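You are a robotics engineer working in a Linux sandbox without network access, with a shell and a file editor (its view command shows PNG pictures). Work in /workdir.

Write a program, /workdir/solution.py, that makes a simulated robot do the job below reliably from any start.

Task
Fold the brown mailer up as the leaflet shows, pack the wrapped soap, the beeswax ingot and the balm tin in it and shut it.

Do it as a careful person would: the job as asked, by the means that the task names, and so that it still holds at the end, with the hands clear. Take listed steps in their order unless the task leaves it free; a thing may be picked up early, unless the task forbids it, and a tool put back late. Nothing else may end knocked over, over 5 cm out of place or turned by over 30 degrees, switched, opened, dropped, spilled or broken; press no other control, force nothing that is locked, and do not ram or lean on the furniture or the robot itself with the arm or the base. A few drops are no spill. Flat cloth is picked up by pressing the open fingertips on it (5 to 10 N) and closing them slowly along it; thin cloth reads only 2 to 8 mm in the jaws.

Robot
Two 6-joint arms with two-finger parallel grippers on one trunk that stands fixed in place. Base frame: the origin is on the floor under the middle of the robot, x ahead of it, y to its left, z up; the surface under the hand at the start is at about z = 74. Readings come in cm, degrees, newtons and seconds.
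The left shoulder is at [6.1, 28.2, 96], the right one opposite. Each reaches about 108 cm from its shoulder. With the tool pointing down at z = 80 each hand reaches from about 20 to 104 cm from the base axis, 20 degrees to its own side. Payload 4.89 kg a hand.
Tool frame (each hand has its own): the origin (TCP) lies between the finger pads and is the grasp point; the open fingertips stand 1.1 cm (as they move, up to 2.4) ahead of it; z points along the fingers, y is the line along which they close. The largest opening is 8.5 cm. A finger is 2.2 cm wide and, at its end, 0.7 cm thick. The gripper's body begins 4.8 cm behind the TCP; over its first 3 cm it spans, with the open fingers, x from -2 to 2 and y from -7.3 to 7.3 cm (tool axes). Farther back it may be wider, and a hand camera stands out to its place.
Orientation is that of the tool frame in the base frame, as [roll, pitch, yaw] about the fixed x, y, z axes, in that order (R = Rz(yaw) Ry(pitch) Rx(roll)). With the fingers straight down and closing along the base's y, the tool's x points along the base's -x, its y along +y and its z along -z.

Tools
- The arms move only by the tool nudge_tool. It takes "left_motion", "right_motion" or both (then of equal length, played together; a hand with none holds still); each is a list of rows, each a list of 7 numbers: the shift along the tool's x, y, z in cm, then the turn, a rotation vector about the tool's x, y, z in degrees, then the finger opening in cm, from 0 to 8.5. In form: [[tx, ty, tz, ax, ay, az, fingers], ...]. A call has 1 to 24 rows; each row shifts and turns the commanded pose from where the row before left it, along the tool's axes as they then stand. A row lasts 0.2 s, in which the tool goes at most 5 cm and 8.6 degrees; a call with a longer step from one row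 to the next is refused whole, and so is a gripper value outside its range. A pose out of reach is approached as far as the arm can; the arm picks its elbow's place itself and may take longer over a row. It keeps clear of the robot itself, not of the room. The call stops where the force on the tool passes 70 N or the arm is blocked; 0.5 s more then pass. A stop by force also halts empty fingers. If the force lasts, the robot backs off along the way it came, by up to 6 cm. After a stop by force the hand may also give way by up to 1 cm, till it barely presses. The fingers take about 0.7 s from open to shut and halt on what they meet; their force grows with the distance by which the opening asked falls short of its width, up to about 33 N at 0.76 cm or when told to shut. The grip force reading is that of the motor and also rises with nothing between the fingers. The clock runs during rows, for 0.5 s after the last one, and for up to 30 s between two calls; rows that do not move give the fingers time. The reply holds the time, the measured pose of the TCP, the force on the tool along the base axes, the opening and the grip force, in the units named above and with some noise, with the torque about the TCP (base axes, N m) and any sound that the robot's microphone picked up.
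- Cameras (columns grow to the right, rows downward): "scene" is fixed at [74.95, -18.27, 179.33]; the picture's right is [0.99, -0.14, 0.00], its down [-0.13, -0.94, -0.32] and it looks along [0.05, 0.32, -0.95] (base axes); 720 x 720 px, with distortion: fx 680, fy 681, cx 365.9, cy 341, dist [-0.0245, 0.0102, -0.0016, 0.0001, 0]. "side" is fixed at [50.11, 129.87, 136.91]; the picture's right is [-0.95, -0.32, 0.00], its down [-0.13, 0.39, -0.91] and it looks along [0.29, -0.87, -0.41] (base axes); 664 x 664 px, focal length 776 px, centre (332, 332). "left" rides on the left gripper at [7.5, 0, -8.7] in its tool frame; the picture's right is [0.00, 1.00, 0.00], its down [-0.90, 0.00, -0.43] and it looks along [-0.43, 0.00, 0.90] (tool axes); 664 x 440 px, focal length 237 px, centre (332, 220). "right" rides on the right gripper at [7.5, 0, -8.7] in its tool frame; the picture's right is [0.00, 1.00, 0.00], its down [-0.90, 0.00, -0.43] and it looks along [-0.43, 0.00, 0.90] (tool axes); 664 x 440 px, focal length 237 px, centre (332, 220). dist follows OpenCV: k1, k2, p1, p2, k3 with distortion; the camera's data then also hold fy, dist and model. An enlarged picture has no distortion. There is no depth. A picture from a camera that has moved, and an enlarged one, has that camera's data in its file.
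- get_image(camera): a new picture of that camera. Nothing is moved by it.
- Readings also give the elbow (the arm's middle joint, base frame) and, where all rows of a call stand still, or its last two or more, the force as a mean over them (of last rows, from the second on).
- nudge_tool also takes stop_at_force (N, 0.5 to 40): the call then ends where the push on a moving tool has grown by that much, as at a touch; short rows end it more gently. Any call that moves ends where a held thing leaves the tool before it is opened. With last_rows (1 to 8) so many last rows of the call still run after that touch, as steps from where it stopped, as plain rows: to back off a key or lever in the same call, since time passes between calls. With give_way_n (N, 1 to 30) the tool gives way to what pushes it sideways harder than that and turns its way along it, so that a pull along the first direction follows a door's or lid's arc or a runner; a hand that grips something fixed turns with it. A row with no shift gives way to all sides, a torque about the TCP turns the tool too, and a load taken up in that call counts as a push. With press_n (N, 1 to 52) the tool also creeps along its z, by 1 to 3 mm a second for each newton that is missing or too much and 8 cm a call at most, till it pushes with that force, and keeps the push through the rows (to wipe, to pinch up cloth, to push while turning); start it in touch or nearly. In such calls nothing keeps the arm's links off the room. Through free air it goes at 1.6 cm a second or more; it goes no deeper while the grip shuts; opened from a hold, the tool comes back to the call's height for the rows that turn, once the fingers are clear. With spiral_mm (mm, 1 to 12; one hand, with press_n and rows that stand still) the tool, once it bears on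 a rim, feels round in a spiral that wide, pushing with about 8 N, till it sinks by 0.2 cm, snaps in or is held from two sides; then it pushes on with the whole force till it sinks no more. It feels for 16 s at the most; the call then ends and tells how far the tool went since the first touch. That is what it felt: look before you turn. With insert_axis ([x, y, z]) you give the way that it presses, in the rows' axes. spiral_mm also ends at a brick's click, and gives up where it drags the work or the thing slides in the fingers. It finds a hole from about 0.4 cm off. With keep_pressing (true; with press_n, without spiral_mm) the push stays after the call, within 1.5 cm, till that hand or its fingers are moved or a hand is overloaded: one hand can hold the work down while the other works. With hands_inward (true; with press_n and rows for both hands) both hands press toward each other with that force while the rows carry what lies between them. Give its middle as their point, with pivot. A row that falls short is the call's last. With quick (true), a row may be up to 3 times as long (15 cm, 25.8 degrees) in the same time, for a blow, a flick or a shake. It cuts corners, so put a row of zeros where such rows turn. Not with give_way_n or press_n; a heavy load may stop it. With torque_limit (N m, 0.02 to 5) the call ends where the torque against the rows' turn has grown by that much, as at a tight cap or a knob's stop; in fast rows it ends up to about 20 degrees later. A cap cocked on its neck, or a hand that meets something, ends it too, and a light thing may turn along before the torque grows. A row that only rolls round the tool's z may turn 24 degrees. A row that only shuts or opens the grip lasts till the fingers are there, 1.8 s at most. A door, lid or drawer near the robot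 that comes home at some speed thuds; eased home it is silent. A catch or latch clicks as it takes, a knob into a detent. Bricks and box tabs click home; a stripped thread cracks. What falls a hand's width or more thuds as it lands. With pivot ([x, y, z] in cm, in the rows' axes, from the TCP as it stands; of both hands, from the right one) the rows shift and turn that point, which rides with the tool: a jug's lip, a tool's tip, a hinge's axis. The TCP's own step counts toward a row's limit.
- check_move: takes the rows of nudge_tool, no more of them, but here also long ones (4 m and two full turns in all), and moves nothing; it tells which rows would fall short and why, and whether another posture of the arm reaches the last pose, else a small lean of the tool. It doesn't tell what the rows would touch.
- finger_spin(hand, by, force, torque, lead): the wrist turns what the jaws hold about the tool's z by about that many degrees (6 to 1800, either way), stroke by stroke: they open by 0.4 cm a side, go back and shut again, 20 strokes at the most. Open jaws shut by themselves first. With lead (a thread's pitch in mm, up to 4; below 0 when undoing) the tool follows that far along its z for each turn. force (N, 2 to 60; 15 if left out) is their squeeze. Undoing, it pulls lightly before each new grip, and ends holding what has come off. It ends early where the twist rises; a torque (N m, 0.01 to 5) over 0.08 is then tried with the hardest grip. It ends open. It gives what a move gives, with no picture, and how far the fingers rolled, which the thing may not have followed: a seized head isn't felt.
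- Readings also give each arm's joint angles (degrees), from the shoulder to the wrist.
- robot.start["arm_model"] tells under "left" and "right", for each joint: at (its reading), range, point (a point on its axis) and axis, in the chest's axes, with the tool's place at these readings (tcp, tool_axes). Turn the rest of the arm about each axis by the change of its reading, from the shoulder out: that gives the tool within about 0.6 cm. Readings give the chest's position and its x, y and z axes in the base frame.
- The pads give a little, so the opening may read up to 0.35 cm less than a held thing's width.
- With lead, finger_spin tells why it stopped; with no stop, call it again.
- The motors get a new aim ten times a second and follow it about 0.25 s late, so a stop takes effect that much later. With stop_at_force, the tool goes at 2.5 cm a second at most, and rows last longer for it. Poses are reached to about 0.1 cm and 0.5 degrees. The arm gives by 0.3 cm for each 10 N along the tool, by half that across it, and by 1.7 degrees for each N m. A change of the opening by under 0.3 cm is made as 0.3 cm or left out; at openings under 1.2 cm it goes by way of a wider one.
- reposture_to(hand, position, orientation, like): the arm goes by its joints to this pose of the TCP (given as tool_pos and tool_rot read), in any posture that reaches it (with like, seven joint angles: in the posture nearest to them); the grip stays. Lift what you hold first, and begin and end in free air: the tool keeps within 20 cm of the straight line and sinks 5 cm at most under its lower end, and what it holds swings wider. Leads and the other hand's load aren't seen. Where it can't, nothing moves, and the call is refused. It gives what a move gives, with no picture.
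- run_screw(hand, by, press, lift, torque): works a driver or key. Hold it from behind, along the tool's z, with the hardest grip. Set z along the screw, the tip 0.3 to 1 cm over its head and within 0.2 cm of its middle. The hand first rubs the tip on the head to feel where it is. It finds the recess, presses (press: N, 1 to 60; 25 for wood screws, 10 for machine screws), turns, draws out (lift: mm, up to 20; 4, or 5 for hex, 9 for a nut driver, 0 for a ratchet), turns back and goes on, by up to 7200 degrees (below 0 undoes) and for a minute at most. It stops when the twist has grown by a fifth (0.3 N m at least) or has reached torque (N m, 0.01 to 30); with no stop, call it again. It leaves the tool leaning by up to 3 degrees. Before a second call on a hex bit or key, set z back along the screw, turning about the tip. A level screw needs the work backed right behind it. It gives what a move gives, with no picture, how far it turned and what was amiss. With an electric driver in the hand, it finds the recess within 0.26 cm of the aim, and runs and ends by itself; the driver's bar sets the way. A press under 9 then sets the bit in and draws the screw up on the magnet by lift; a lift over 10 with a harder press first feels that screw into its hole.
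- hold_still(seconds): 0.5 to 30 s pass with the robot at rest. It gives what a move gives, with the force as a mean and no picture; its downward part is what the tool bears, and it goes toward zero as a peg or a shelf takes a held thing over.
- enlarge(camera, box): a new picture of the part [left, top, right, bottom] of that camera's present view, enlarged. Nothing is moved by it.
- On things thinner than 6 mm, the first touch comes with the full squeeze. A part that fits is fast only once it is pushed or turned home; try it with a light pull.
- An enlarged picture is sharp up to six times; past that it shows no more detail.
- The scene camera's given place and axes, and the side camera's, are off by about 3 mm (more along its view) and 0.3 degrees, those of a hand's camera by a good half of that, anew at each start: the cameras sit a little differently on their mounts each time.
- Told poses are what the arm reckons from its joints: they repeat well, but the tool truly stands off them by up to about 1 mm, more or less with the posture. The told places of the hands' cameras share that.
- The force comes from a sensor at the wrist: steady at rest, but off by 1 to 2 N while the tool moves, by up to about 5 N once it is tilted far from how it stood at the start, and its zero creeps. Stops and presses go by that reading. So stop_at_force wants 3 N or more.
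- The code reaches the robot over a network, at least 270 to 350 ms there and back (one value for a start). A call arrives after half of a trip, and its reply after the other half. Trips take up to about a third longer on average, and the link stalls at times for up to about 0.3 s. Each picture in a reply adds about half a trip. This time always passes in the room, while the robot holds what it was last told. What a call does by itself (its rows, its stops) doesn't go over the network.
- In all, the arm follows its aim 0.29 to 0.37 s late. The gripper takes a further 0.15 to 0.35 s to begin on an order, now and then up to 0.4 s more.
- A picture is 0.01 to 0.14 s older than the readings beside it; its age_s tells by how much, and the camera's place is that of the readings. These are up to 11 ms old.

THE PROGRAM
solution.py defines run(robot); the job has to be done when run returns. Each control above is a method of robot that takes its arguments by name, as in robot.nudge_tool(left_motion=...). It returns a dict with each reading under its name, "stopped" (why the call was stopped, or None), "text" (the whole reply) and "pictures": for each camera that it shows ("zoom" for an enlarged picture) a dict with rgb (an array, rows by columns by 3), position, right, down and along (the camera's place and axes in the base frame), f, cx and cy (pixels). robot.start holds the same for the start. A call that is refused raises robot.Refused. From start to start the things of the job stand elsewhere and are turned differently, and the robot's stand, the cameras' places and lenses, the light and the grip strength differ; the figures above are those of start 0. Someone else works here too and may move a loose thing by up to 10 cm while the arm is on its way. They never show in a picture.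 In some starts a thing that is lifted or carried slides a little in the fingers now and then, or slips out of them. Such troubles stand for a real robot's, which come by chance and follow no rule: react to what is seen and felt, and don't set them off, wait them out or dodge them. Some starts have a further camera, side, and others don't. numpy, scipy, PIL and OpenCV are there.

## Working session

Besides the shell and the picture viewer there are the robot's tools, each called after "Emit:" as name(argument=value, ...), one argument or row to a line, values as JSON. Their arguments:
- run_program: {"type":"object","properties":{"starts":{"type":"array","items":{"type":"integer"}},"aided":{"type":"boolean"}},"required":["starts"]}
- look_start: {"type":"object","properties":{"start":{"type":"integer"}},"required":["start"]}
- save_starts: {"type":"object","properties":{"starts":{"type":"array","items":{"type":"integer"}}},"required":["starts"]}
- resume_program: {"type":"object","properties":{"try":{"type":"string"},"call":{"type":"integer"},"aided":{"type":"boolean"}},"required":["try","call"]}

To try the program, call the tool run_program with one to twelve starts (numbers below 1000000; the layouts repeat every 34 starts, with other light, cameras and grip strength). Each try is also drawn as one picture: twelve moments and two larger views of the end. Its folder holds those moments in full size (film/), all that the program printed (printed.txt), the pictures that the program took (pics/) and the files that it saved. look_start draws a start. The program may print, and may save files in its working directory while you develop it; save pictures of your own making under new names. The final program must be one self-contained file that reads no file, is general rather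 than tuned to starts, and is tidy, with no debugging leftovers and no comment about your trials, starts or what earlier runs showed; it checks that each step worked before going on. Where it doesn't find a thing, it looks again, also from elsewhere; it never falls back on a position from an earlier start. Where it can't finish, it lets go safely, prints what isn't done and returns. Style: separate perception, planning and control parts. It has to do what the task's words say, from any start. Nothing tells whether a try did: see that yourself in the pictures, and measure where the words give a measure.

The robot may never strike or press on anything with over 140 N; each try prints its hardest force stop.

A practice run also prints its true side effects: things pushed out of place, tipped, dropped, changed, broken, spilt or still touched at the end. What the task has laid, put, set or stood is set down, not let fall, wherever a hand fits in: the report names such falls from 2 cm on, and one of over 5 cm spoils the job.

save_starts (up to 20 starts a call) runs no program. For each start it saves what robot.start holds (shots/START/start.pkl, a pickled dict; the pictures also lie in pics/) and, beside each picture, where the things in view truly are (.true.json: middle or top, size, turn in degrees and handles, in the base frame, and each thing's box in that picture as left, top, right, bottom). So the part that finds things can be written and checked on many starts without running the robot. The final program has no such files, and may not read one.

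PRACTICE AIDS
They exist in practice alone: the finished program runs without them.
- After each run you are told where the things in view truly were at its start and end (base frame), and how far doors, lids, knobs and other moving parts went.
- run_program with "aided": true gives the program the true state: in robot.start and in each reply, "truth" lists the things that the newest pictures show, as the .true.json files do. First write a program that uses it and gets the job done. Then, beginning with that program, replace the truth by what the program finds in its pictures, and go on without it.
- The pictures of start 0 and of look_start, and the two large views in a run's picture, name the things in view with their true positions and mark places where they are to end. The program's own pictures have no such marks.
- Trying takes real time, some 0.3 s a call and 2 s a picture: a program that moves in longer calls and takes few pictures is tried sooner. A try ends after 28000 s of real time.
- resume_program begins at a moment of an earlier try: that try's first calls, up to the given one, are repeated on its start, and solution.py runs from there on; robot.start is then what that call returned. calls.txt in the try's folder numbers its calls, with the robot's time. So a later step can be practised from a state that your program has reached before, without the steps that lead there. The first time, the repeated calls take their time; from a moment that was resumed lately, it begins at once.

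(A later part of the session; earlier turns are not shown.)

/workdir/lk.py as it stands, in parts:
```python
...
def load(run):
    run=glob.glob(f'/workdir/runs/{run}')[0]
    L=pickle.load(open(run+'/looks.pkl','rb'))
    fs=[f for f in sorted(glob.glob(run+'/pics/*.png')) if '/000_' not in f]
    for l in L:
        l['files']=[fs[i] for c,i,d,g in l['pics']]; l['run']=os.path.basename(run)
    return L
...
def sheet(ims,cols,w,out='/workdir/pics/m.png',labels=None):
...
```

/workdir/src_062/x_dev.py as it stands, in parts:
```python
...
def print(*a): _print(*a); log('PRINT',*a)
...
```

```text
truly, at the end (base frame, cm): brown mailer middle [69.5, 22.4, 74.1], turned -90.0 degrees; wrapped soap middle [69.7, 28.6, 75.2], turned 1.0 degrees; brown mailer inside top [69.9, 22.5, 74.3], turned -90.0 degrees; beeswax ingot middle [69.9, 16.1, 75.1], turned -1.0 degrees; balm tin middle [71.1, 21.9, 75.1], turned -14.0 degrees; brown mailer left wall top middle [69.5, 32.5, 80.9], turned to 92.3 degrees (shut 90.0, open 0.0); brown mailer left front ear middle [65.9, 32.4, 77.5], turned to 89.6 degrees (shut 90.0, open 0.0); brown mailer right wall top middle [69.6, 12.4, 80.9], turned to 90.9 degrees (shut 90.0, open 0.0); brown mailer right front ear middle [66.1, 12.4, 77.5], turned to 89.6 degrees (shut 90.0, open 0.0); brown mailer left outer wall middle [69.5, 32.8, 77.6], turned to 89.6 degrees (shut 90.0, open 0.0); brown mailer left inner wall middle [69.5, 32.1, 77.6], turned to 87.1 degrees (shut 90.0, open 0.0); brown mailer right outer wall middle [69.6, 12.1, 77.6], turned to 89.6 degrees (shut 90.0, open 0.0); brown mailer left lid wing middle [69.5, 31.7, 78.2], turned to 89.5 degrees (shut 90.0, open 0.0); brown mailer right inner wall middle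 [69.6, 12.8, 77.6], turned to 88.5 degrees (shut 90.0, open 0.0); brown mailer right lid wing middle [69.7, 13.2, 78.2], turned to 89.1 degrees (shut 90.0, open 0.0); brown mailer left back ear middle [72.9, 32.5, 77.4], turned to 89.6 degrees (shut 90.0, open 0.0)
truly, parts that move: brown mailer right front ear turns from 90 (shut) to 0 (open) degrees: -0 at the start, -8 to 143.7 on the way, 89.6 at the end; brown mailer front wall turns from 90 (shut) to 0 (open) degrees: 0 at the start, -1.6 to 138.8 on the way, 89.3 at the end; brown mailer right outer wall turns from 90 (shut) to 0 (open) degrees: 0 at the start, 0 to 94.8 on the way, 89.6 at the end; brown mailer right wall top turns from 90 (shut) to 0 (open) degrees: 0 at the start, -0.8 to 98.6 on the way, 90.9 at the end; brown mailer left front ear turns from 90 (shut) to 0 (open) degrees: -0 at the start, -8 to 155 on the way, 89.6 at the end; brown mailer right inner wall turns from 90 (shut) to 0 (open) degrees: 0 at the start, 0 to 109.7 on the way, 88.5 at the end; brown mailer left outer wall turns from 90 (shut) to 0 (open) degrees: 0 at the start, 0 to 90.4 on the way, 89.6 at the end; brown mailer right back ear turns from 90 (shut) to 0 (open) degrees: 0 at the start, -6.9 to 141 on the way, 89.6 at the end
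The mailer is folded, packed and shut.

start 306: the program ran to its end; ended at 934 s after 393 calls; force stops 0; side effects: none; picture: runs/063_start306/film.png
truly, at the start (base frame, cm): brown mailer middle [72.7, 29.3, 74.1], turned -112.0 degrees; wrapped soap middle [86.0, -17.7, 75.8], turned 167.0 degrees; brown mailer inside top [73.0, 29.1, 74.3], turned -112.0 degrees; beeswax ingot middle [87.8, -9.7, 75.7], turned 167.0 degrees; balm tin middle [89.7, -1.7, 75.7], turned 167.0 degrees; brown mailer front wall middle [63.6, 32.9, 74.1], turned to 0.0 degrees (shut 90.0, open 0.0); brown mailer right front ear middle [58.9, 20.9, 74.1], turned to -0.0 degrees (shut 90.0, open 0.0); brown mailer left front ear middle [68.5, 44.8, 74.1], turned to -0.0 degrees (shut 90.0, open 0.0); brown mailer right outer wall middle [67.6, 16.5, 74.1], turned to 0.0 degrees (shut 90.0, open 0.0); brown mailer right wall top middle [66.2, 13.1, 74.1], turned to 0.0 degrees (shut 90.0, open 0.0); order board middle [87.8, -9.7, 74.4], turned 167.0 degrees; brown mailer left outer wall middle [77.8, 42.1, 74.1], turned to 0.0 degrees (shut 90.0, open 0.0); brown mailer right inner wall middle [64.8, 9.6, 74.1], turned to 0.0 degrees (shut 90.0, open 0.0); brown mailer left wall top middle [79.2, 45.5, 74.1], turned to 0.0 degrees (shut 90.0, open 0.0); brown mailer back wall middle [81.8, 25.6, 74.1], turned to -0.0 degrees (shut 90.0, open 0.0); brown mailer right back ear middle [76.9, 13.8, 74.1], turned to 0.0 degrees (shut 90.0, open 0.0)
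truly, at the end (base frame, cm): brown mailer middle [69.8, 22.0, 74.1], turned -90.0 degrees; wrapped soap middle [69.9, 27.9, 75.2], turned -178.0 degrees; brown mailer inside top [70.2, 22.0, 74.3], turned -90.0 degrees; beeswax ingot middle [70.0, 15.7, 75.1], turned 176.0 degrees; balm tin middle [71.3, 21.4, 75.1], turned 168.0 degrees; brown mailer right wall top middle [69.8, 12.0, 81.0], turned to 88.7 degrees (shut 90.0, open 0.0); brown mailer right front ear middle [66.2, 12.0, 77.5], turned to 89.6 degrees (shut 90.0, open 0.0); brown mailer left wall top middle [69.8, 32.1, 80.9], turned to 92.3 degrees (shut 90.0, open 0.0); brown mailer left front ear middle [66.2, 32.0, 77.5], turned to 89.6 degrees (shut 90.0, open 0.0); brown mailer right outer wall middle [69.8, 11.7, 77.6], turned to 89.6 degrees (shut 90.0, open 0.0); brown mailer left outer wall middle [69.8, 32.4, 77.6], turned to 89.6 degrees (shut 90.0, open 0.0); brown mailer right inner wall middle [69.8, 12.4, 77.6], turned to 90.7 degrees (shut 90.0, open 0.0); brown mailer right lid wing middle [69.8, 12.8, 78.2], turned to 89.1 degrees (shut 90.0, open 0.0); brown mailer left inner wall middle [69.8, 31.7, 77.6], turned to 87.1 degrees (shut 90.0, open 0.0); brown mailer left lid wing middle [69.8, 31.3, 78.2], turned to 89.2 degrees (shut 90.0, open 0.0); brown mailer right back ear middle [73.3, 12.0, 77.4], turned to 89.6 degrees (shut 90.0, open 0.0)
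truly, parts that move: brown mailer front wall turns from 90 (shut) to 0 (open) degrees: 0 at the start, -1.7 to 138.7 on the way, 89.3 at the end; brown mailer right front ear turns from 90 (shut) to 0 (open) degrees: -0 at the start, -7.7 to 143.9 on the way, 89.6 at the end; brown mailer left front ear turns from 90 (shut) to 0 (open) degrees: -0 at the start, -7.7 to 158.6 on the way, 89.6 at the end; brown mailer right outer wall turns from 90 (shut) to 0 (open) degrees: 0 at the start, 0 to 94.4 on the way, 89.6 at the end; brown mailer right wall top turns from 90 (shut) to 0 (open) degrees: 0 at the start, -0.7 to 92.5 on the way, 88.7 at the end; brown mailer left outer wall turns from 90 (shut) to 0 (open) degrees: 0 at the start, 0 to 90.4 on the way, 89.6 at the end; brown mailer right inner wall turns from 90 (shut) to 0 (open) degrees: 0 at the start, 0 to 110.6 on the way, 90.7 at the end; brown mailer left wall top turns from 90 (shut) to 0 (open) degrees: 0 at the start, 0 to 99.3 on the way, 92.3 at the end
The mailer is folded, packed and shut.

start 307: the program ran to its end; ended at 905 s after 388 calls; force stops 0; side effects: none; picture: runs/063_start307/film.png
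truly, at the start (base frame, cm): brown mailer middle [73.3, 18.3, 74.1], turned -74.0 degrees; wrapped soap middle [95.2, -14.3, 75.8], turned -48.0 degrees; brown mailer inside top [73.7, 18.4, 74.3], turned -74.0 degrees; beeswax ingot middle [89.2, -19.8, 75.7], turned -48.0 degrees; balm tin middle [83.1, -25.3, 75.7], turned -48.0 degrees; brown mailer left front ear middle [60.4, 28.0, 74.1], turned to -0.0 degrees (shut 90.0, open 0.0); brown mailer left outer wall middle [69.5, 31.5, 74.1], turned to 0.0 degrees (shut 90.0, open 0.0); brown mailer left wall top middle [68.5, 35.1, 74.1], turned to 0.0 degrees (shut 90.0, open 0.0); brown mailer front wall middle [63.9, 15.6, 74.1], turned to 0.0 degrees (shut 90.0, open 0.0); brown mailer left inner wall middle [67.5, 38.6, 74.1], turned to 0.0 degrees (shut 90.0, open 0.0); brown mailer left back ear middle [79.0, 33.3, 74.1], turned to 0.0 degrees (shut 90.0, open 0.0); brown mailer back wall middle [82.7, 21.0, 74.1], turned to -0.0 degrees (shut 90.0, open 0.0); brown mailer right front ear middle [67.6, 3.2, 74.1], turned to -0.0 degrees (shut 90.0, open 0.0); brown mailer right outer wall middle [77.1, 5.1, 74.1], turned to 0.0 degrees (shut 90.0, open 0.0); order board middle [89.2, -19.8, 74.4], turned -48.0 degrees; brown mailer right inner wall middle [79.1, -2.1, 74.1], turned to 0.0 degrees (shut 90.0, open 0.0)
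truly, at the end (base frame, cm): brown mailer middle [69.5, 22.1, 74.1], turned -90.0 degrees; wrapped soap middle [69.8, 27.9, 75.2], turned 1.0 degrees; brown mailer inside top [69.9, 22.1, 74.3], turned -90.0 degrees; beeswax ingot middle [69.8, 15.7, 75.1], turned -2.0 degrees; balm tin middle [71.0, 21.4, 75.1], turned -48.0 degrees; brown mailer right wall top middle [69.4, 12.1, 81.0], turned to 88.5 degrees (shut 90.0, open 0.0); brown mailer left wall top middle [69.6, 32.1, 80.9], turned to 92.1 degrees (shut 90.0, open 0.0); brown mailer left front ear middle [66.1, 32.1, 77.5], turned to 89.6 degrees (shut 90.0, open 0.0); brown mailer right front ear middle [65.9, 12.1, 77.5], turned to 89.6 degrees (shut 90.0, open 0.0); brown mailer right outer wall middle [69.4, 11.8, 77.6], turned to 89.6 degrees (shut 90.0, open 0.0); brown mailer left outer wall middle [69.6, 32.5, 77.6], turned to 89.6 degrees (shut 90.0, open 0.0); brown mailer right inner wall middle [69.4, 12.5, 77.6], turned to 90.8 degrees (shut 90.0, open 0.0); brown mailer left inner wall middle [69.6, 31.7, 77.6], turned to 87.3 degrees (shut 90.0, open 0.0); brown mailer right lid wing middle [69.5, 12.9, 78.2], turned to 89.1 degrees (shut 90.0, open 0.0); brown mailer left lid wing middle [69.7, 31.3, 78.2], turned to 89.4 degrees (shut 90.0, open 0.0); brown mailer right back ear middle [72.9, 12.1, 77.4], turned to 89.6 degrees (shut 90.0, open 0.0)
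truly, parts that move: brown mailer left front ear turns from 90 (shut) to 0 (open) degrees: -0 at the start, -8.3 to 157.5 on the way, 89.6 at the end; brown mailer left outer wall turns from 90 (shut) to 0 (open) degrees: 0 at the start, 0 to 90.4 on the way, 89.6 at the end; brown mailer left wall top turns from 90 (shut) to 0 (open) degrees: 0 at the start, 0 to 99.3 on the way, 92.1 at the end; brown mailer front wall turns from 90 (shut) to 0 (open) degrees: 0 at the start, -1.6 to 139 on the way, 89.3 at the end; brown mailer left inner wall turns from 90 (shut) to 0 (open) degrees: 0 at the start, 0 to 110 on the way, 87.3 at the end; brown mailer left back ear turns from 90 (shut) to 0 (open) degrees: 0 at the start, -1.1 to 154 on the way, 89.6 at the end; brown mailer back wall turns from 90 (shut) to 0 (open) degrees: -0 at the start, -0.9 to 138.5 on the way, 91 at the end; brown mailer right front ear turns from 90 (shut) to 0 (open) degrees: -0 at the start, -8.3 to 144.3 on the way, 89.6 at the end
Setback: the beeswax ingot is no longer where it was seen
Setback: the good is not in the fingers
The mailer is folded, packed and shut.

start 308: the program ran to its end; ended at 849 s after 347 calls; force stops 0; side effects: none; picture: runs/063_start308/film.png
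truly, at the start (base frame, cm): brown mailer middle [71.0, 26.8, 74.1], turned -59.0 degrees; wrapped soap middle [92.6, -10.6, 75.8], turned -86.0 degrees; brown mailer inside top [71.3, 27.0, 74.3], turned -59.0 degrees; beeswax ingot middle [84.4, -11.1, 75.7], turned -86.0 degrees; balm tin middle [76.2, -11.6, 75.7], turned -86.0 degrees; brown mailer left front ear middle [56.0, 32.8, 74.1], turned to -0.0 degrees (shut 90.0, open 0.0); brown mailer front wall middle [62.6, 21.7, 74.1], turned to 0.0 degrees (shut 90.0, open 0.0); brown mailer left outer wall middle [63.8, 38.6, 74.1], turned to 0.0 degrees (shut 90.0, open 0.0); brown mailer left wall top middle [61.9, 41.8, 74.1], turned to 0.0 degrees (shut 90.0, open 0.0); brown mailer left inner wall middle [60.0, 44.9, 74.1], turned to 0.0 degrees (shut 90.0, open 0.0); brown mailer right front ear middle [69.4, 10.8, 74.1], turned to -0.0 degrees (shut 90.0, open 0.0); brown mailer left back ear middle [72.6, 42.8, 74.1], turned to 0.0 degrees (shut 90.0, open 0.0); brown mailer back wall middle [79.4, 31.9, 74.1], turned to -0.0 degrees (shut 90.0, open 0.0); brown mailer right outer wall middle [78.1, 15.0, 74.1], turned to 0.0 degrees (shut 90.0, open 0.0); brown mailer right wall top middle [80.0, 11.8, 74.1], turned to 0.0 degrees (shut 90.0, open 0.0); brown mailer right back ear middle [85.9, 20.8, 74.1], turned to 0.0 degrees (shut 90.0, open 0.0)
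truly, at the end (base frame, cm): brown mailer middle [69.6, 22.4, 74.1], turned -91.0 degrees; wrapped soap middle [70.1, 28.6, 75.2], turned -179.0 degrees; brown mailer inside top [70.0, 22.4, 74.3], turned -91.0 degrees; beeswax ingot middle [69.8, 16.1, 75.1], turned 178.0 degrees; balm tin middle [71.1, 21.9, 75.1], turned -86.0 degrees; brown mailer left wall top middle [69.7, 32.5, 80.9], turned to 92.1 degrees (shut 90.0, open 0.0); brown mailer left front ear middle [66.1, 32.5, 77.5], turned to 89.6 degrees (shut 90.0, open 0.0); brown mailer right wall top middle [69.4, 12.4, 81.0], turned to 88.0 degrees (shut 90.0, open 0.0); brown mailer right front ear middle [65.9, 12.5, 77.5], turned to 89.6 degrees (shut 90.0, open 0.0); brown mailer left outer wall middle [69.7, 32.8, 77.6], turned to 89.6 degrees (shut 90.0, open 0.0); brown mailer right outer wall middle [69.4, 12.1, 77.6], turned to 89.6 degrees (shut 90.0, open 0.0); brown mailer left inner wall middle [69.7, 32.1, 77.6], turned to 87.3 degrees (shut 90.0, open 0.0); brown mailer left lid wing middle [69.7, 31.7, 78.2], turned to 89.3 degrees (shut 90.0, open 0.0); brown mailer right inner wall middle [69.4, 12.8, 77.6], turned to 91.4 degrees (shut 90.0, open 0.0); brown mailer right lid wing middle [69.5, 13.2, 78.2], turned to 89.4 degrees (shut 90.0, open 0.0); brown mailer left back ear middle [73.1, 32.4, 77.4], turned to 89.6 degrees (shut 90.0, open 0.0)
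truly, parts that move: brown mailer left front ear turns from 90 (shut) to 0 (open) degrees: -0 at the start, -8.8 to 158 on the way, 89.6 at the end; brown mailer front wall turns from 90 (shut) to 0 (open) degrees: 0 at the start, -1.7 to 139.2 on the way, 89.4 at the end; brown mailer left outer wall turns from 90 (shut) to 0 (open) degrees: 0 at the start, 0 to 90.4 on the way, 89.6 at the end; brown mailer left wall top turns from 90 (shut) to 0 (open) degrees: 0 at the start, 0 to 98.9 on the way, 92.1 at the end; brown mailer left inner wall turns from 90 (shut) to 0 (open) degrees: 0 at the start, 0 to 109.5 on the way, 87.3 at the end; brown mailer right front ear turns from 90 (shut) to 0 (open) degrees: -0 at the start, -8.8 to 147.2 on the way, 89.6 at the end; brown mailer left back ear turns from 90 (shut) to 0 (open) degrees: 0 at the start, -1.1 to 152.5 on the way, 89.6 at the end; brown mailer back wall turns from 90 (shut) to 0 (open) degrees: -0 at the start, -0.9 to 139.1 on the way, 90.9 at the end
The mailer is folded, packed and shut.

start 309: the program ran to its end; ended at 820 s after 347 calls; force stops 0; side effects: none; picture: runs/063_start309/film.png
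truly, at the start (base frame, cm): brown mailer middle [74.1, 25.7, 74.1], turned -57.0 degrees; wrapped soap middle [88.7, -3.8, 75.8], turned -3.0 degrees; brown mailer inside top [74.4, 25.9, 74.3], turned -57.0 degrees; beeswax ingot middle [88.3, -12.0, 75.7], turned -3.0 degrees; balm tin middle [87.8, -20.2, 75.7], turned -3.0 degrees; brown mailer left front ear middle [59.0, 31.3, 74.1], turned to -0.0 degrees (shut 90.0, open 0.0); brown mailer front wall middle [65.8, 20.4, 74.1], turned to 0.0 degrees (shut 90.0, open 0.0); brown mailer left outer wall middle [66.7, 37.3, 74.1], turned to 0.0 degrees (shut 90.0, open 0.0); brown mailer left wall top middle [64.7, 40.4, 74.1], turned to 0.0 degrees (shut 90.0, open 0.0); brown mailer left inner wall middle [62.7, 43.5, 74.1], turned to 0.0 degrees (shut 90.0, open 0.0); order board middle [88.3, -12.0, 74.4], turned -3.0 degrees; brown mailer left back ear middle [75.3, 41.7, 74.1], turned to 0.0 degrees (shut 90.0, open 0.0); brown mailer right front ear middle [72.9, 9.6, 74.1], turned to -0.0 degrees (shut 90.0, open 0.0); brown mailer back wall middle [82.4, 31.0, 74.1], turned to -0.0 degrees (shut 90.0, open 0.0); brown mailer right outer wall middle [81.5, 14.1, 74.1], turned to 0.0 degrees (shut 90.0, open 0.0); brown mailer right wall top middle [83.5, 10.9, 74.1], turned to 0.0 degrees (shut 90.0, open 0.0)
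truly, at the end (base frame, cm): brown mailer middle [69.6, 22.2, 74.1], turned -91.0 degrees; wrapped soap middle [69.9, 27.9, 75.2], turned 0.0 degrees; brown mailer inside top [70.0, 22.2, 74.3], turned -91.0 degrees; beeswax ingot middle [69.8, 15.8, 75.1], turned -2.0 degrees; balm tin middle [71.0, 21.4, 75.1], turned -4.0 degrees; brown mailer left wall top middle [69.7, 32.2, 80.9], turned to 92.0 degrees (shut 90.0, open 0.0); brown mailer left front ear middle [66.2, 32.2, 77.5], turned to 89.6 degrees (shut 90.0, open 0.0); brown mailer right wall top middle [69.5, 12.2, 80.9], turned to 90.9 degrees (shut 90.0, open 0.0); brown mailer right front ear middle [65.9, 12.2, 77.5], turned to 89.6 degrees (shut 90.0, open 0.0); brown mailer left outer wall middle [69.7, 32.5, 77.6], turned to 89.6 degrees (shut 90.0, open 0.0); brown mailer right outer wall middle [69.5, 11.8, 77.6], turned to 89.6 degrees (shut 90.0, open 0.0); brown mailer left inner wall middle [69.7, 31.8, 77.6], turned to 87.4 degrees (shut 90.0, open 0.0); brown mailer left lid wing middle [69.8, 31.4, 78.2], turned to 89.1 degrees (shut 90.0, open 0.0); brown mailer right inner wall middle [69.5, 12.6, 77.6], turned to 88.5 degrees (shut 90.0, open 0.0); brown mailer right lid wing middle [69.5, 13.0, 78.2], turned to 89.1 degrees (shut 90.0, open 0.0); brown mailer right back ear middle [72.9, 12.1, 77.4], turned to 89.6 degrees (shut 90.0, open 0.0)
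truly, parts that move: brown mailer left front ear turns from 90 (shut) to 0 (open) degrees: -0 at the start, -8.2 to 155.8 on the way, 89.6 at the end; brown mailer front wall turns from 90 (shut) to 0 (open) degrees: 0 at the start, -1.6 to 138.9 on the way, 89.3 at the end; brown mailer left outer wall turns from 90 (shut) to 0 (open) degrees: 0 at the start, 0 to 90.4 on the way, 89.6 at the end; brown mailer left wall top turns from 90 (shut) to 0 (open) degrees: 0 at the start, 0 to 98.7 on the way, 92 at the end; brown mailer left inner wall turns from 90 (shut) to 0 (open) degrees: 0 at the start, 0 to 109.2 on the way, 87.4 at the end; brown mailer left back ear turns from 90 (shut) to 0 (open) degrees: 0 at the start, -1.1 to 156.9 on the way, 89.6 at the end; brown mailer right front ear turns from 90 (shut) to 0 (open) degrees: -0 at the start, -8.2 to 143.9 on the way, 89.6 at the end; brown mailer back wall turns from 90 (shut) to 0 (open) degrees: -0 at the start, -0.8 to 138.7 on the way, 91 at the end
The mailer is folded, packed and shut.

start 310: the program ran to its end; ended at 853 s after 346 calls; force stops 0; side effects: none; picture: runs/063_start310/film.png
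truly, at the start (base frame, cm): brown mailer middle [69.6, 21.6, 74.1], turned -71.0 degrees; wrapped soap middle [66.6, -9.8, 75.8], turned 77.0 degrees; brown mailer inside top [69.9, 21.8, 74.3], turned -71.0 degrees; beeswax ingot middle [74.6, -11.6, 75.7], turned 77.0 degrees; balm tin middle [82.6, -13.4, 75.7], turned 77.0 degrees; brown mailer left front ear middle [56.2, 30.7, 74.1], turned to -0.0 degrees (shut 90.0, open 0.0); brown mailer front wall middle [60.3, 18.5, 74.1], turned to 0.0 degrees (shut 90.0, open 0.0); brown mailer left outer wall middle [65.1, 34.6, 74.1], turned to 0.0 degrees (shut 90.0, open 0.0); brown mailer left wall top middle [63.9, 38.2, 74.1], turned to 0.0 degrees (shut 90.0, open 0.0); brown mailer left inner wall middle [62.7, 41.7, 74.1], turned to 0.0 degrees (shut 90.0, open 0.0); brown mailer left back ear middle [74.5, 37.0, 74.1], turned to 0.0 degrees (shut 90.0, open 0.0); brown mailer right front ear middle [64.6, 6.3, 74.1], turned to -0.0 degrees (shut 90.0, open 0.0); brown mailer back wall middle [78.8, 24.8, 74.1], turned to -0.0 degrees (shut 90.0, open 0.0); order board middle [74.6, -11.6, 74.4], turned 77.0 degrees; brown mailer right outer wall middle [74.0, 8.6, 74.1], turned to 0.0 degrees (shut 90.0, open 0.0); brown mailer right wall top middle [75.3, 5.1, 74.1], turned to 0.0 degrees (shut 90.0, open 0.0)
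truly, at the end (base frame, cm): brown mailer middle [69.4, 24.4, 74.1], turned -90.0 degrees; wrapped soap middle [69.6, 30.4, 75.2], turned 1.0 degrees; brown mailer inside top [69.8, 24.4, 74.3], turned -90.0 degrees; beeswax ingot middle [69.5, 18.1, 75.1], turned -7.0 degrees; balm tin middle [70.7, 23.8, 75.1], turned 79.0 degrees; brown mailer left wall top middle [69.4, 34.4, 80.9], turned to 91.8 degrees (shut 90.0, open 0.0); brown mailer left front ear middle [65.9, 34.4, 77.5], turned to 89.6 degrees (shut 90.0, open 0.0); brown mailer right wall top middle [69.4, 14.3, 81.0], turned to 88.2 degrees (shut 90.0, open 0.0); brown mailer right front ear middle [65.8, 14.4, 77.5], turned to 89.6 degrees (shut 90.0, open 0.0); brown mailer left outer wall middle [69.4, 34.7, 77.6], turned to 89.6 degrees (shut 90.0, open 0.0); brown mailer right outer wall middle [69.4, 14.0, 77.6], turned to 89.6 degrees (shut 90.0, open 0.0); brown mailer left inner wall middle [69.4, 34.0, 77.6], turned to 87.6 degrees (shut 90.0, open 0.0); brown mailer left lid wing middle [69.5, 33.6, 78.2], turned to 89.3 degrees (shut 90.0, open 0.0); brown mailer right inner wall middle [69.4, 14.7, 77.6], turned to 91.2 degrees (shut 90.0, open 0.0); brown mailer right lid wing middle [69.4, 15.1, 78.2], turned to 89.2 degrees (shut 90.0, open 0.0); order board middle [74.6, -11.6, 74.4], turned 77.0 degrees
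truly, parts that move: brown mailer left front ear turns from 90 (shut) to 0 (open) degrees: -0 at the start, -7.5 to 156.5 on the way, 89.6 at the end; brown mailer front wall turns from 90 (shut) to 0 (open) degrees: 0 at the start, -2 to 138.6 on the way, 89.3 at the end; brown mailer left outer wall turns from 90 (shut) to 0 (open) degrees: 0 at the start, 0 to 90.4 on the way, 89.6 at the end; brown mailer left wall top turns from 90 (shut) to 0 (open) degrees: 0 at the start, 0 to 99 on the way, 91.8 at the end; brown mailer left inner wall turns from 90 (shut) to 0 (open) degrees: 0 at the start, 0 to 104.5 on the way, 87.6 at the end; brown mailer left back ear turns from 90 (shut) to 0 (open) degrees: 0 at the start, -1.2 to 154.3 on the way, 89.6 at the end; brown mailer right front ear turns from 90 (shut) to 0 (open) degrees: -0 at the start, -7.5 to 145.5 on the way, 89.6 at the end; brown mailer back wall turns from 90 (shut) to 0 (open) degrees: -0 at the start, -1.4 to 139.2 on the way, 90.9 at the end
The mailer is folded, packed and shut.

start 311: the program ran to its end; ended at 891 s after 373 calls; force stops 0; side effects: none; picture: runs/063_start311/film.png
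truly, at the start (base frame, cm): brown mailer middle [75.2, 28.6, 74.1], turned -84.0 degrees; wrapped soap middle [81.5, -13.9, 75.8], turned -75.0 degrees; brown mailer inside top [75.6, 28.6, 74.3], turned -84.0 degrees; beeswax ingot middle [73.6, -16.0, 75.7], turned -75.0 degrees; balm tin middle [65.7, -18.1, 75.7], turned -75.0 degrees; order board middle [73.6, -16.0, 74.4], turned -75.0 degrees; brown mailer front wall middle [65.5, 27.6, 74.1], turned to 0.0 degrees (shut 90.0, open 0.0); brown mailer left front ear middle [64.3, 40.5, 74.1], turned to -0.0 degrees (shut 90.0, open 0.0); brown mailer left outer wall middle [73.9, 42.3, 74.1], turned to 0.0 degrees (shut 90.0, open 0.0); brown mailer right front ear middle [66.8, 14.8, 74.1], turned to -0.0 degrees (shut 90.0, open 0.0); brown mailer left wall top middle [73.5, 46.0, 74.1], turned to 0.0 degrees (shut 90.0, open 0.0); brown mailer left inner wall middle [73.1, 49.7, 74.1], turned to 0.0 degrees (shut 90.0, open 0.0); brown mailer right inner wall middle [77.2, 7.5, 74.1], turned to 0.0 degrees (shut 90.0, open 0.0); brown mailer right outer wall middle [76.5, 14.9, 74.1], turned to 0.0 degrees (shut 90.0, open 0.0); brown mailer back wall middle [85.0, 29.5, 74.1], turned to -0.0 degrees (shut 90.0, open 0.0); brown mailer left back ear middle [83.6, 42.3, 74.1], turned to 0.0 degrees (shut 90.0, open 0.0)
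truly, at the end (base frame, cm): brown mailer middle [69.5, 22.3, 74.1], turned -90.0 degrees; wrapped soap middle [69.5, 28.2, 75.2], turned 2.0 degrees; brown mailer inside top [69.9, 22.3, 74.3], turned -90.0 degrees; beeswax ingot middle [69.7, 15.8, 75.1], turned 178.0 degrees; balm tin middle [70.9, 21.6, 75.1], turned -77.0 degrees; brown mailer left wall top middle [69.5, 32.3, 80.9], turned to 92.0 degrees (shut 90.0, open 0.0); brown mailer left front ear middle [65.9, 32.3, 77.5], turned to 89.6 degrees (shut 90.0, open 0.0); brown mailer right wall top middle [69.4, 12.3, 81.0], turned to 87.7 degrees (shut 90.0, open 0.0); brown mailer right front ear middle [65.9, 12.3, 77.5], turned to 89.6 degrees (shut 90.0, open 0.0); brown mailer left outer wall middle [69.5, 32.6, 77.6], turned to 89.6 degrees (shut 90.0, open 0.0); brown mailer right outer wall middle [69.4, 11.9, 77.6], turned to 89.6 degrees (shut 90.0, open 0.0); brown mailer left inner wall middle [69.5, 31.9, 77.6], turned to 87.4 degrees (shut 90.0, open 0.0); brown mailer left lid wing middle [69.5, 31.5, 78.2], turned to 89.3 degrees (shut 90.0, open 0.0); brown mailer right inner wall middle [69.4, 12.7, 77.6], turned to 91.7 degrees (shut 90.0, open 0.0); brown mailer right lid wing middle [69.5, 13.1, 78.2], turned to 89.2 degrees (shut 90.0, open 0.0); brown mailer left back ear middle [73.0, 32.3, 77.4], turned to 89.6 degrees (shut 90.0, open 0.0)
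truly, parts that move: brown mailer front wall turns from 90 (shut) to 0 (open) degrees: 0 at the start, -1.6 to 138.4 on the way, 89.3 at the end; brown mailer left front ear turns from 90 (shut) to 0 (open) degrees: -0 at the start, -7.2 to 156.7 on the way, 89.6 at the end; brown mailer left outer wall turns from 90 (shut) to 0 (open) degrees: 0 at the start, 0 to 90.4 on the way, 89.6 at the end; brown mailer right front ear turns from 90 (shut) to 0 (open) degrees: -0 at the start, -7.2 to 145.2 on the way, 89.6 at the end; brown mailer left wall top turns from 90 (shut) to 0 (open) degrees: 0 at the start, 0 to 99.3 on the way, 92 at the end; brown mailer left inner wall turns from 90 (shut) to 0 (open) degrees: 0 at the start, 0 to 108.4 on the way, 87.4 at the end; brown mailer right inner wall turns from 90 (shut) to 0 (open) degrees: 0 at the start, 0 to 114.7 on the way, 91.7 at the end; brown mailer right outer wall turns from 90 (shut) to 0 (open) degrees: 0 at the start, 0 to 94.8 on the way, 89.6 at the end
Setback: the good is not in the fingers
The mailer is folded, packed and shut.
```

View /workdir/runs/063_start307/film.png

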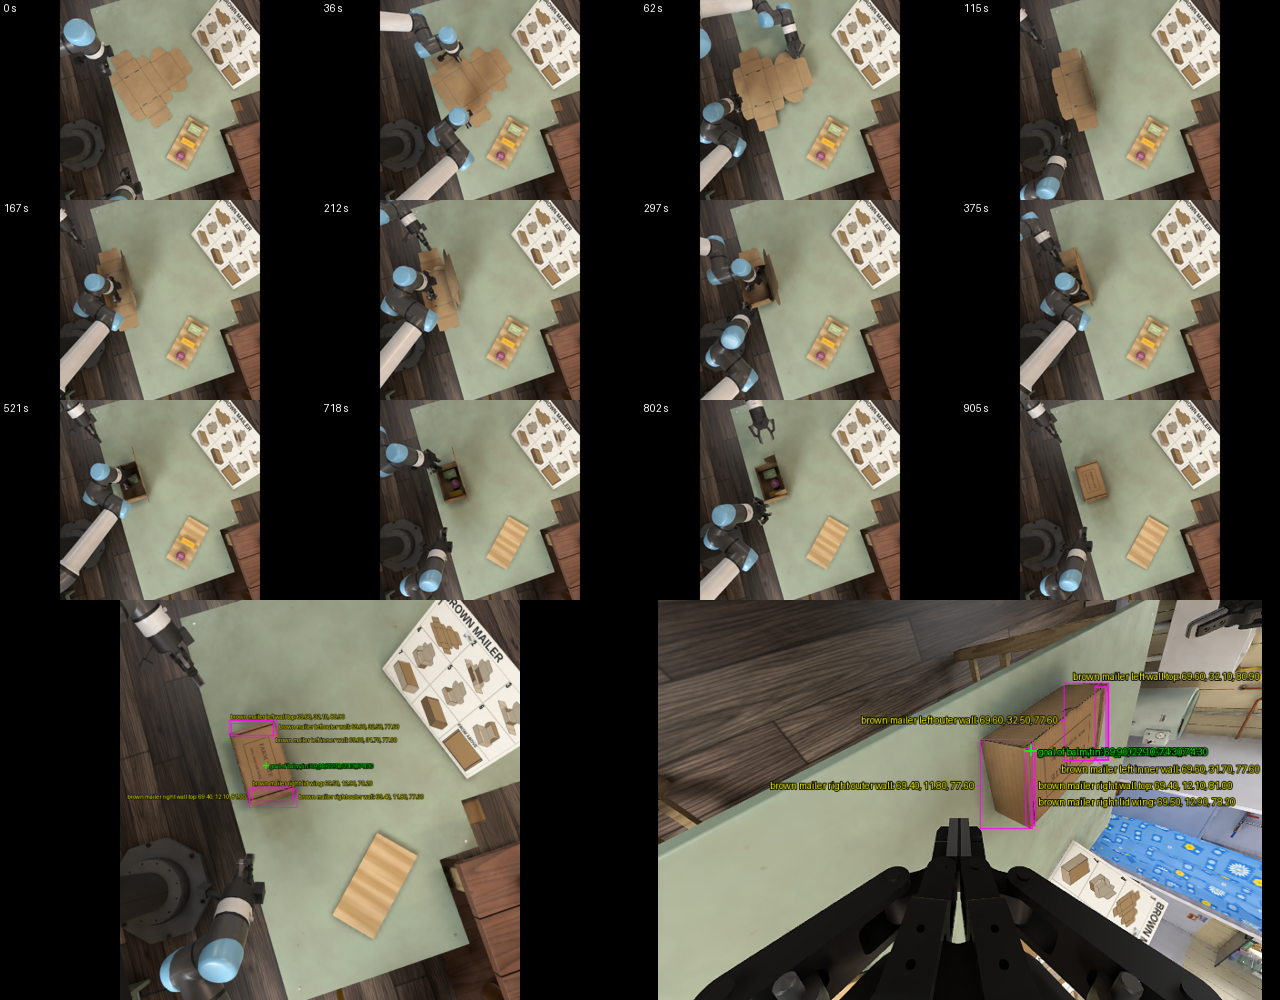

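```bash
cd /workdir; ls runs/063_start307 runs/063_start307/film; ls runs/063_start307/pics | tail -8; for s in 302 306 307 311; do echo $s; grep -ci thud runs/063_start$s/calls.txt; done; sed -n 1,5p runs/063_start307/calls.txt | cut -c1-200
```

```text
runs/063_start307:
calls.txt
film
film.png
pics
printed.txt
solution.py

runs/063_start307/film:
00_0s.png
01_36s.png
02_62s.png
03_115s.png
04_167s.png
05_212s.png
06_297s.png
07_375s.png
08_521s.png
09_718s.png
10_802s.png
11_905s.png
430_zoom.json
430_zoom.png
437_left.json
437_left.png
438_right.json
438_right.png
439_zoom.json
439_zoom.png
302
0
306
0
307
0
311
0
1 2.9 s nudge_tool
2 3.2 s get_image
3 11.6 s nudge_tool
4 15.4 s nudge_tool
5 17.0 s nudge_tool
```

```bash
cd /workdir; python3 - <<'E'
import glob,json,numpy as np,cv2
mid={300:(69.5,24.2),301:(69.6,24.5),302:(69.8,22.4),303:(69.5,22.8),304:(69.5,22.1),305:(69.5,22.4),306:(69.8,22),307:(69.5,22.1),308:(69.6,22.4),309:(69.6,22.2),310:(69.4,24.4),311:(69.5,22.3)}
tiles=[]
for s,(x,y) in mid.items():
    row=[]
    for cam in ('left','right'):
        f=sorted(glob.glob(f'runs/063_start{s}/pics/*_{cam}.png'))[-1]
        j=json.load(open(f[:-4]+'.json'))
        im=cv2.imread(f)
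        d=np.array([x,y,77.5])-j['position']
        c=j['cx']+j['f']*(d@j['right'])/(d@j['along']); r=j['cy']+j['f']*(d@j['down'])/(d@j['along'])
        t=cv2.getRectSubPix(im,(190,190),(float(c),float(r)))
        t=cv2.resize(t,(266,266),interpolation=cv2.INTER_CUBIC)
        t=np.clip(255*(t/255.)**0.7,0,255).astype(np.uint8)
        t=np.ascontiguousarray(np.rot90(t,1 if cam=='right' else -1))
        cv2.putText(t,f'{s} {cam}',(4,16),0,0.5,(0,255,255),1)
        row.append(t)
    tiles.append(np.hstack(row))
cv2.imwrite('pics/end063.png',np.vstack([np.hstack(tiles[i:i+3]) for i in range(0,12,3)]))
E
```

```text
(no output)
```

View /workdir/pics/end063.png

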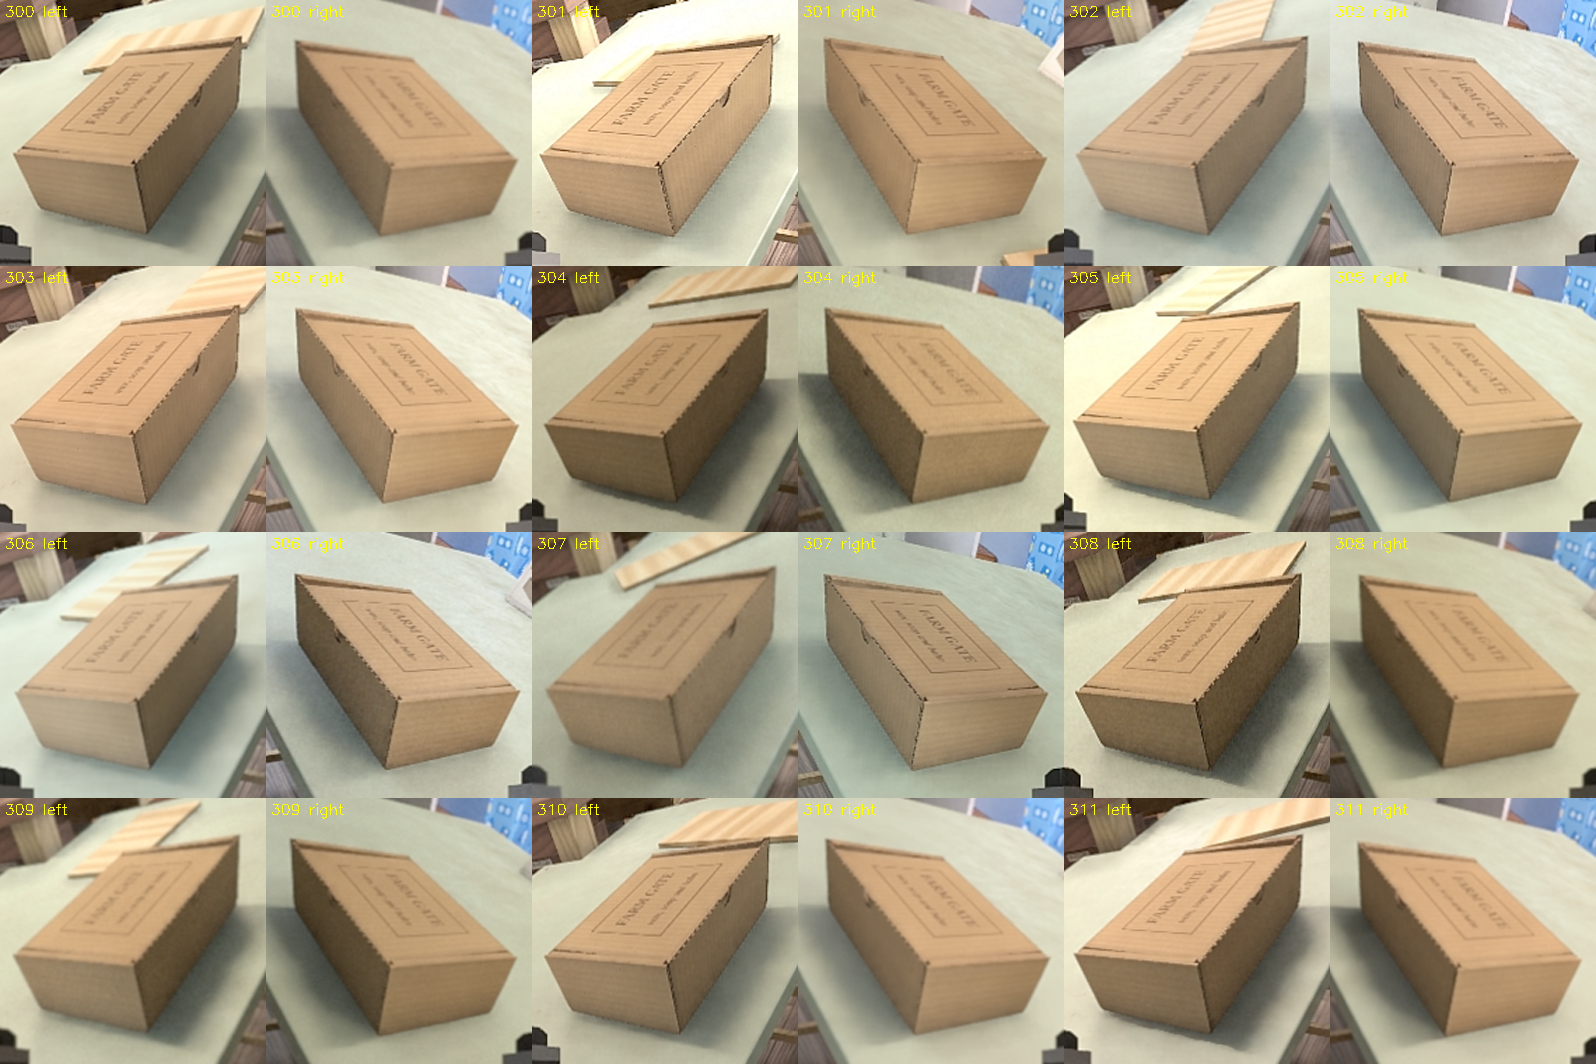

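```bash
cd /workdir; python3 - <<'E'
import difflib
def L(s): return [l.split() for l in open(f'runs/063_start{s}/calls.txt') if l.strip()]
ref=[l[3] for l in L(303)]
for s in (302,306,307,311):
    a=L(s); b=[l[3] for l in a]
    print(s,[(op,a[j1][0] if j1<len(a) else None,a[j1][1] if j1<len(a) else None,j2-j1,i2-i1) for op,i1,i2,j1,j2 in difflib.SequenceMatcher(None,ref,b,autojunk=False).get_opcodes() if op!='equal' and abs((j2-j1)-(i2-i1))>2])
E
cat lk.py | head -30; ls runs/063_start302/pics | grep png | tr '\n' ' '
```

```text
302 [('insert', '220', '506.3', 3, 0), ('insert', '227', '516.7', 27, 0)]
306 [('insert', '2', '2.8', 45, 0)]
307 [('insert', '232', '539.5', 43, 0)]
311 [('insert', '149', '360.0', 9, 0), ('insert', '255', '599.9', 19, 0)]
"""loader for recorded looks"""
import pickle,glob,json,os
import numpy as np, cv2
from PIL import Image
def load(run):
    run=glob.glob(f'/workdir/runs/{run}')[0]
    L=pickle.load(open(run+'/looks.pkl','rb'))
    fs=[f for f in sorted(glob.glob(run+'/pics/*.png')) if '/000_' not in f]
    for l in L:
        l['files']=[fs[i] for c,i,d,g in l['pics']]; l['run']=os.path.basename(run)
    return L
def at(run,n): return min(load(run),key=lambda l:abs(l['n']-n))
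def pic(l,k):
    d=dict(l['pics'][k][2]); d['rgb']=np.array(Image.open(l['files'][k]).convert('RGB')); return d
def sheet(ims,cols,w,out='/workdir/pics/m.png',labels=None):
    ims=[cv2.resize(i,(w,int(i.shape[0]*w/i.shape[1])),interpolation=cv2.INTER_AREA if i.shape[1]>w else cv2.INTER_CUBIC) for i in ims]
    h=max(i.shape[0] for i in ims); rows=(len(ims)+cols-1)//cols
    W=np.zeros((rows*h,cols*w,3),np.uint8)
    for k,i in enumerate(ims):
        if i.ndim==2: i=np.dstack([i]*3)
        i=np.ascontiguousarray(i)
        if labels: cv2.putText(i,str(labels[k]),(3,14),0,0.45,(255,0,0),1,cv2.LINE_AA)
        W[k//cols*h:k//cols*h+i.shape[0],k%cols*w:k%cols*w+w]=i
    Image.fromarray(W).save(out)
if __name__=='__main__':
    import sys
    ims=[];lab=[]
    for a in sys.argv[2:]:
        run,n=a.split(':'); l=at(run,int(n))
        for k in range(len(l['pics'])): ims.append(pic(l,k)['rgb']); lab.append(f"{run} {l['n']} {l['pics'][k][0]}")
000_left.png 000_right.png 000_scene.png 000_side.png 002_scene.png 009_left.png 010_right.png 011_zoom.png 014_left.png 015_right.png 016_zoom.png 019_left.png 020_right.png 021_zoom.png 031_left.png 032_right.png 033_zoom.png 047_left.png 048_right.png 049_zoom.png 062_left.png 063_right.png 064_zoom.png 066_left.png 067_right.png 068_zoom.png 072_left.png 073_right.png 074_zoom.png 084_left.png 085_right.png 086_zoom.png 088_left.png 089_right.png 090_zoom.png 094_left.png 095_right.png 096_zoom.png 112_left.png 113_right.png 114_zoom.png 117_left.png 118_right.png 119_zoom.png 122_left.png 123_right.png 124_zoom.png 139_left.png 140_right.png 141_zoom.png 144_left.png 145_right.png 146_zoom.png 149_left.png 150_right.png 151_zoom.png 156_left.png 157_right.png 158_zoom.png 166_left.png 167_right.png 168_zoom.png 182_left.png 183_right.png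 184_zoom.png 186_left.png 187_right.png 188_zoom.png 191_left.png 193_right.png 194_zoom.png 208_left.png 209_right.png 210_zoom.png 216_left.png 217_right.png 218_zoom.png 232_left.png 233_right.png 234_zoom.png 236_left.png 237_right.png 238_zoom.png 243_left.png 244_right.png 245_zoom.png 248_right.png 251_right.png 254_right.png 262_left.png 264_right.png 265_zoom.png 267_right.png 270_right.png 273_right.png 281_right.png 284_right.png 287_right.png 292_left.png 293_right.png 294_zoom.png 304_right.png 307_right.png 310_right.png 313_right.png 319_left.png 320_right.png 321_zoom.png 330_right.png 334_right.png 337_right.png 340_right.png 345_left.png 346_right.png 347_zoom.png 354_right.png 357_left.png 358_right.png 359_zoom.png 370_left.png 371_right.png 372_zoom.png 374_left.png 375_right.png 376_zoom.png 387_left.png 388_right.png 389_zoom.png 391_left.png 392_right.png 393_zoom.png 404_left.png 405_right.png 406_zoom.png 408_left.png 409_right.png 410_zoom.png 415_left.png 416_right.png 417_zoom.png 423_left.png 424_right.png 425_zoom.png 
```

```bash
cd /workdir; python3 - <<'E'
import glob,numpy as np,os
from PIL import Image
from lk import sheet
def fs(s,cam,lo,hi): return [f for f in sorted(glob.glob(f'runs/063_start{s}/pics/*_{cam}.png')) if lo<=int(os.path.basename(f)[:3])<=hi]
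sel=[]
sel+=fs(302,'right',248,270)[:6]
sel+=fs(307,'right',262,320)[:12]
sel+=fs(311,'right',280,325)[:12]
sel+=fs(306,'zoom',0,95)[1:7]
sheet([np.array(Image.open(f).convert('RGB').resize((664,440))) for f in sel],6,300,labels=[f.split('start')[1].replace('/pics','')[:-4] for f in sel])
E
```

```text
(no output)
```

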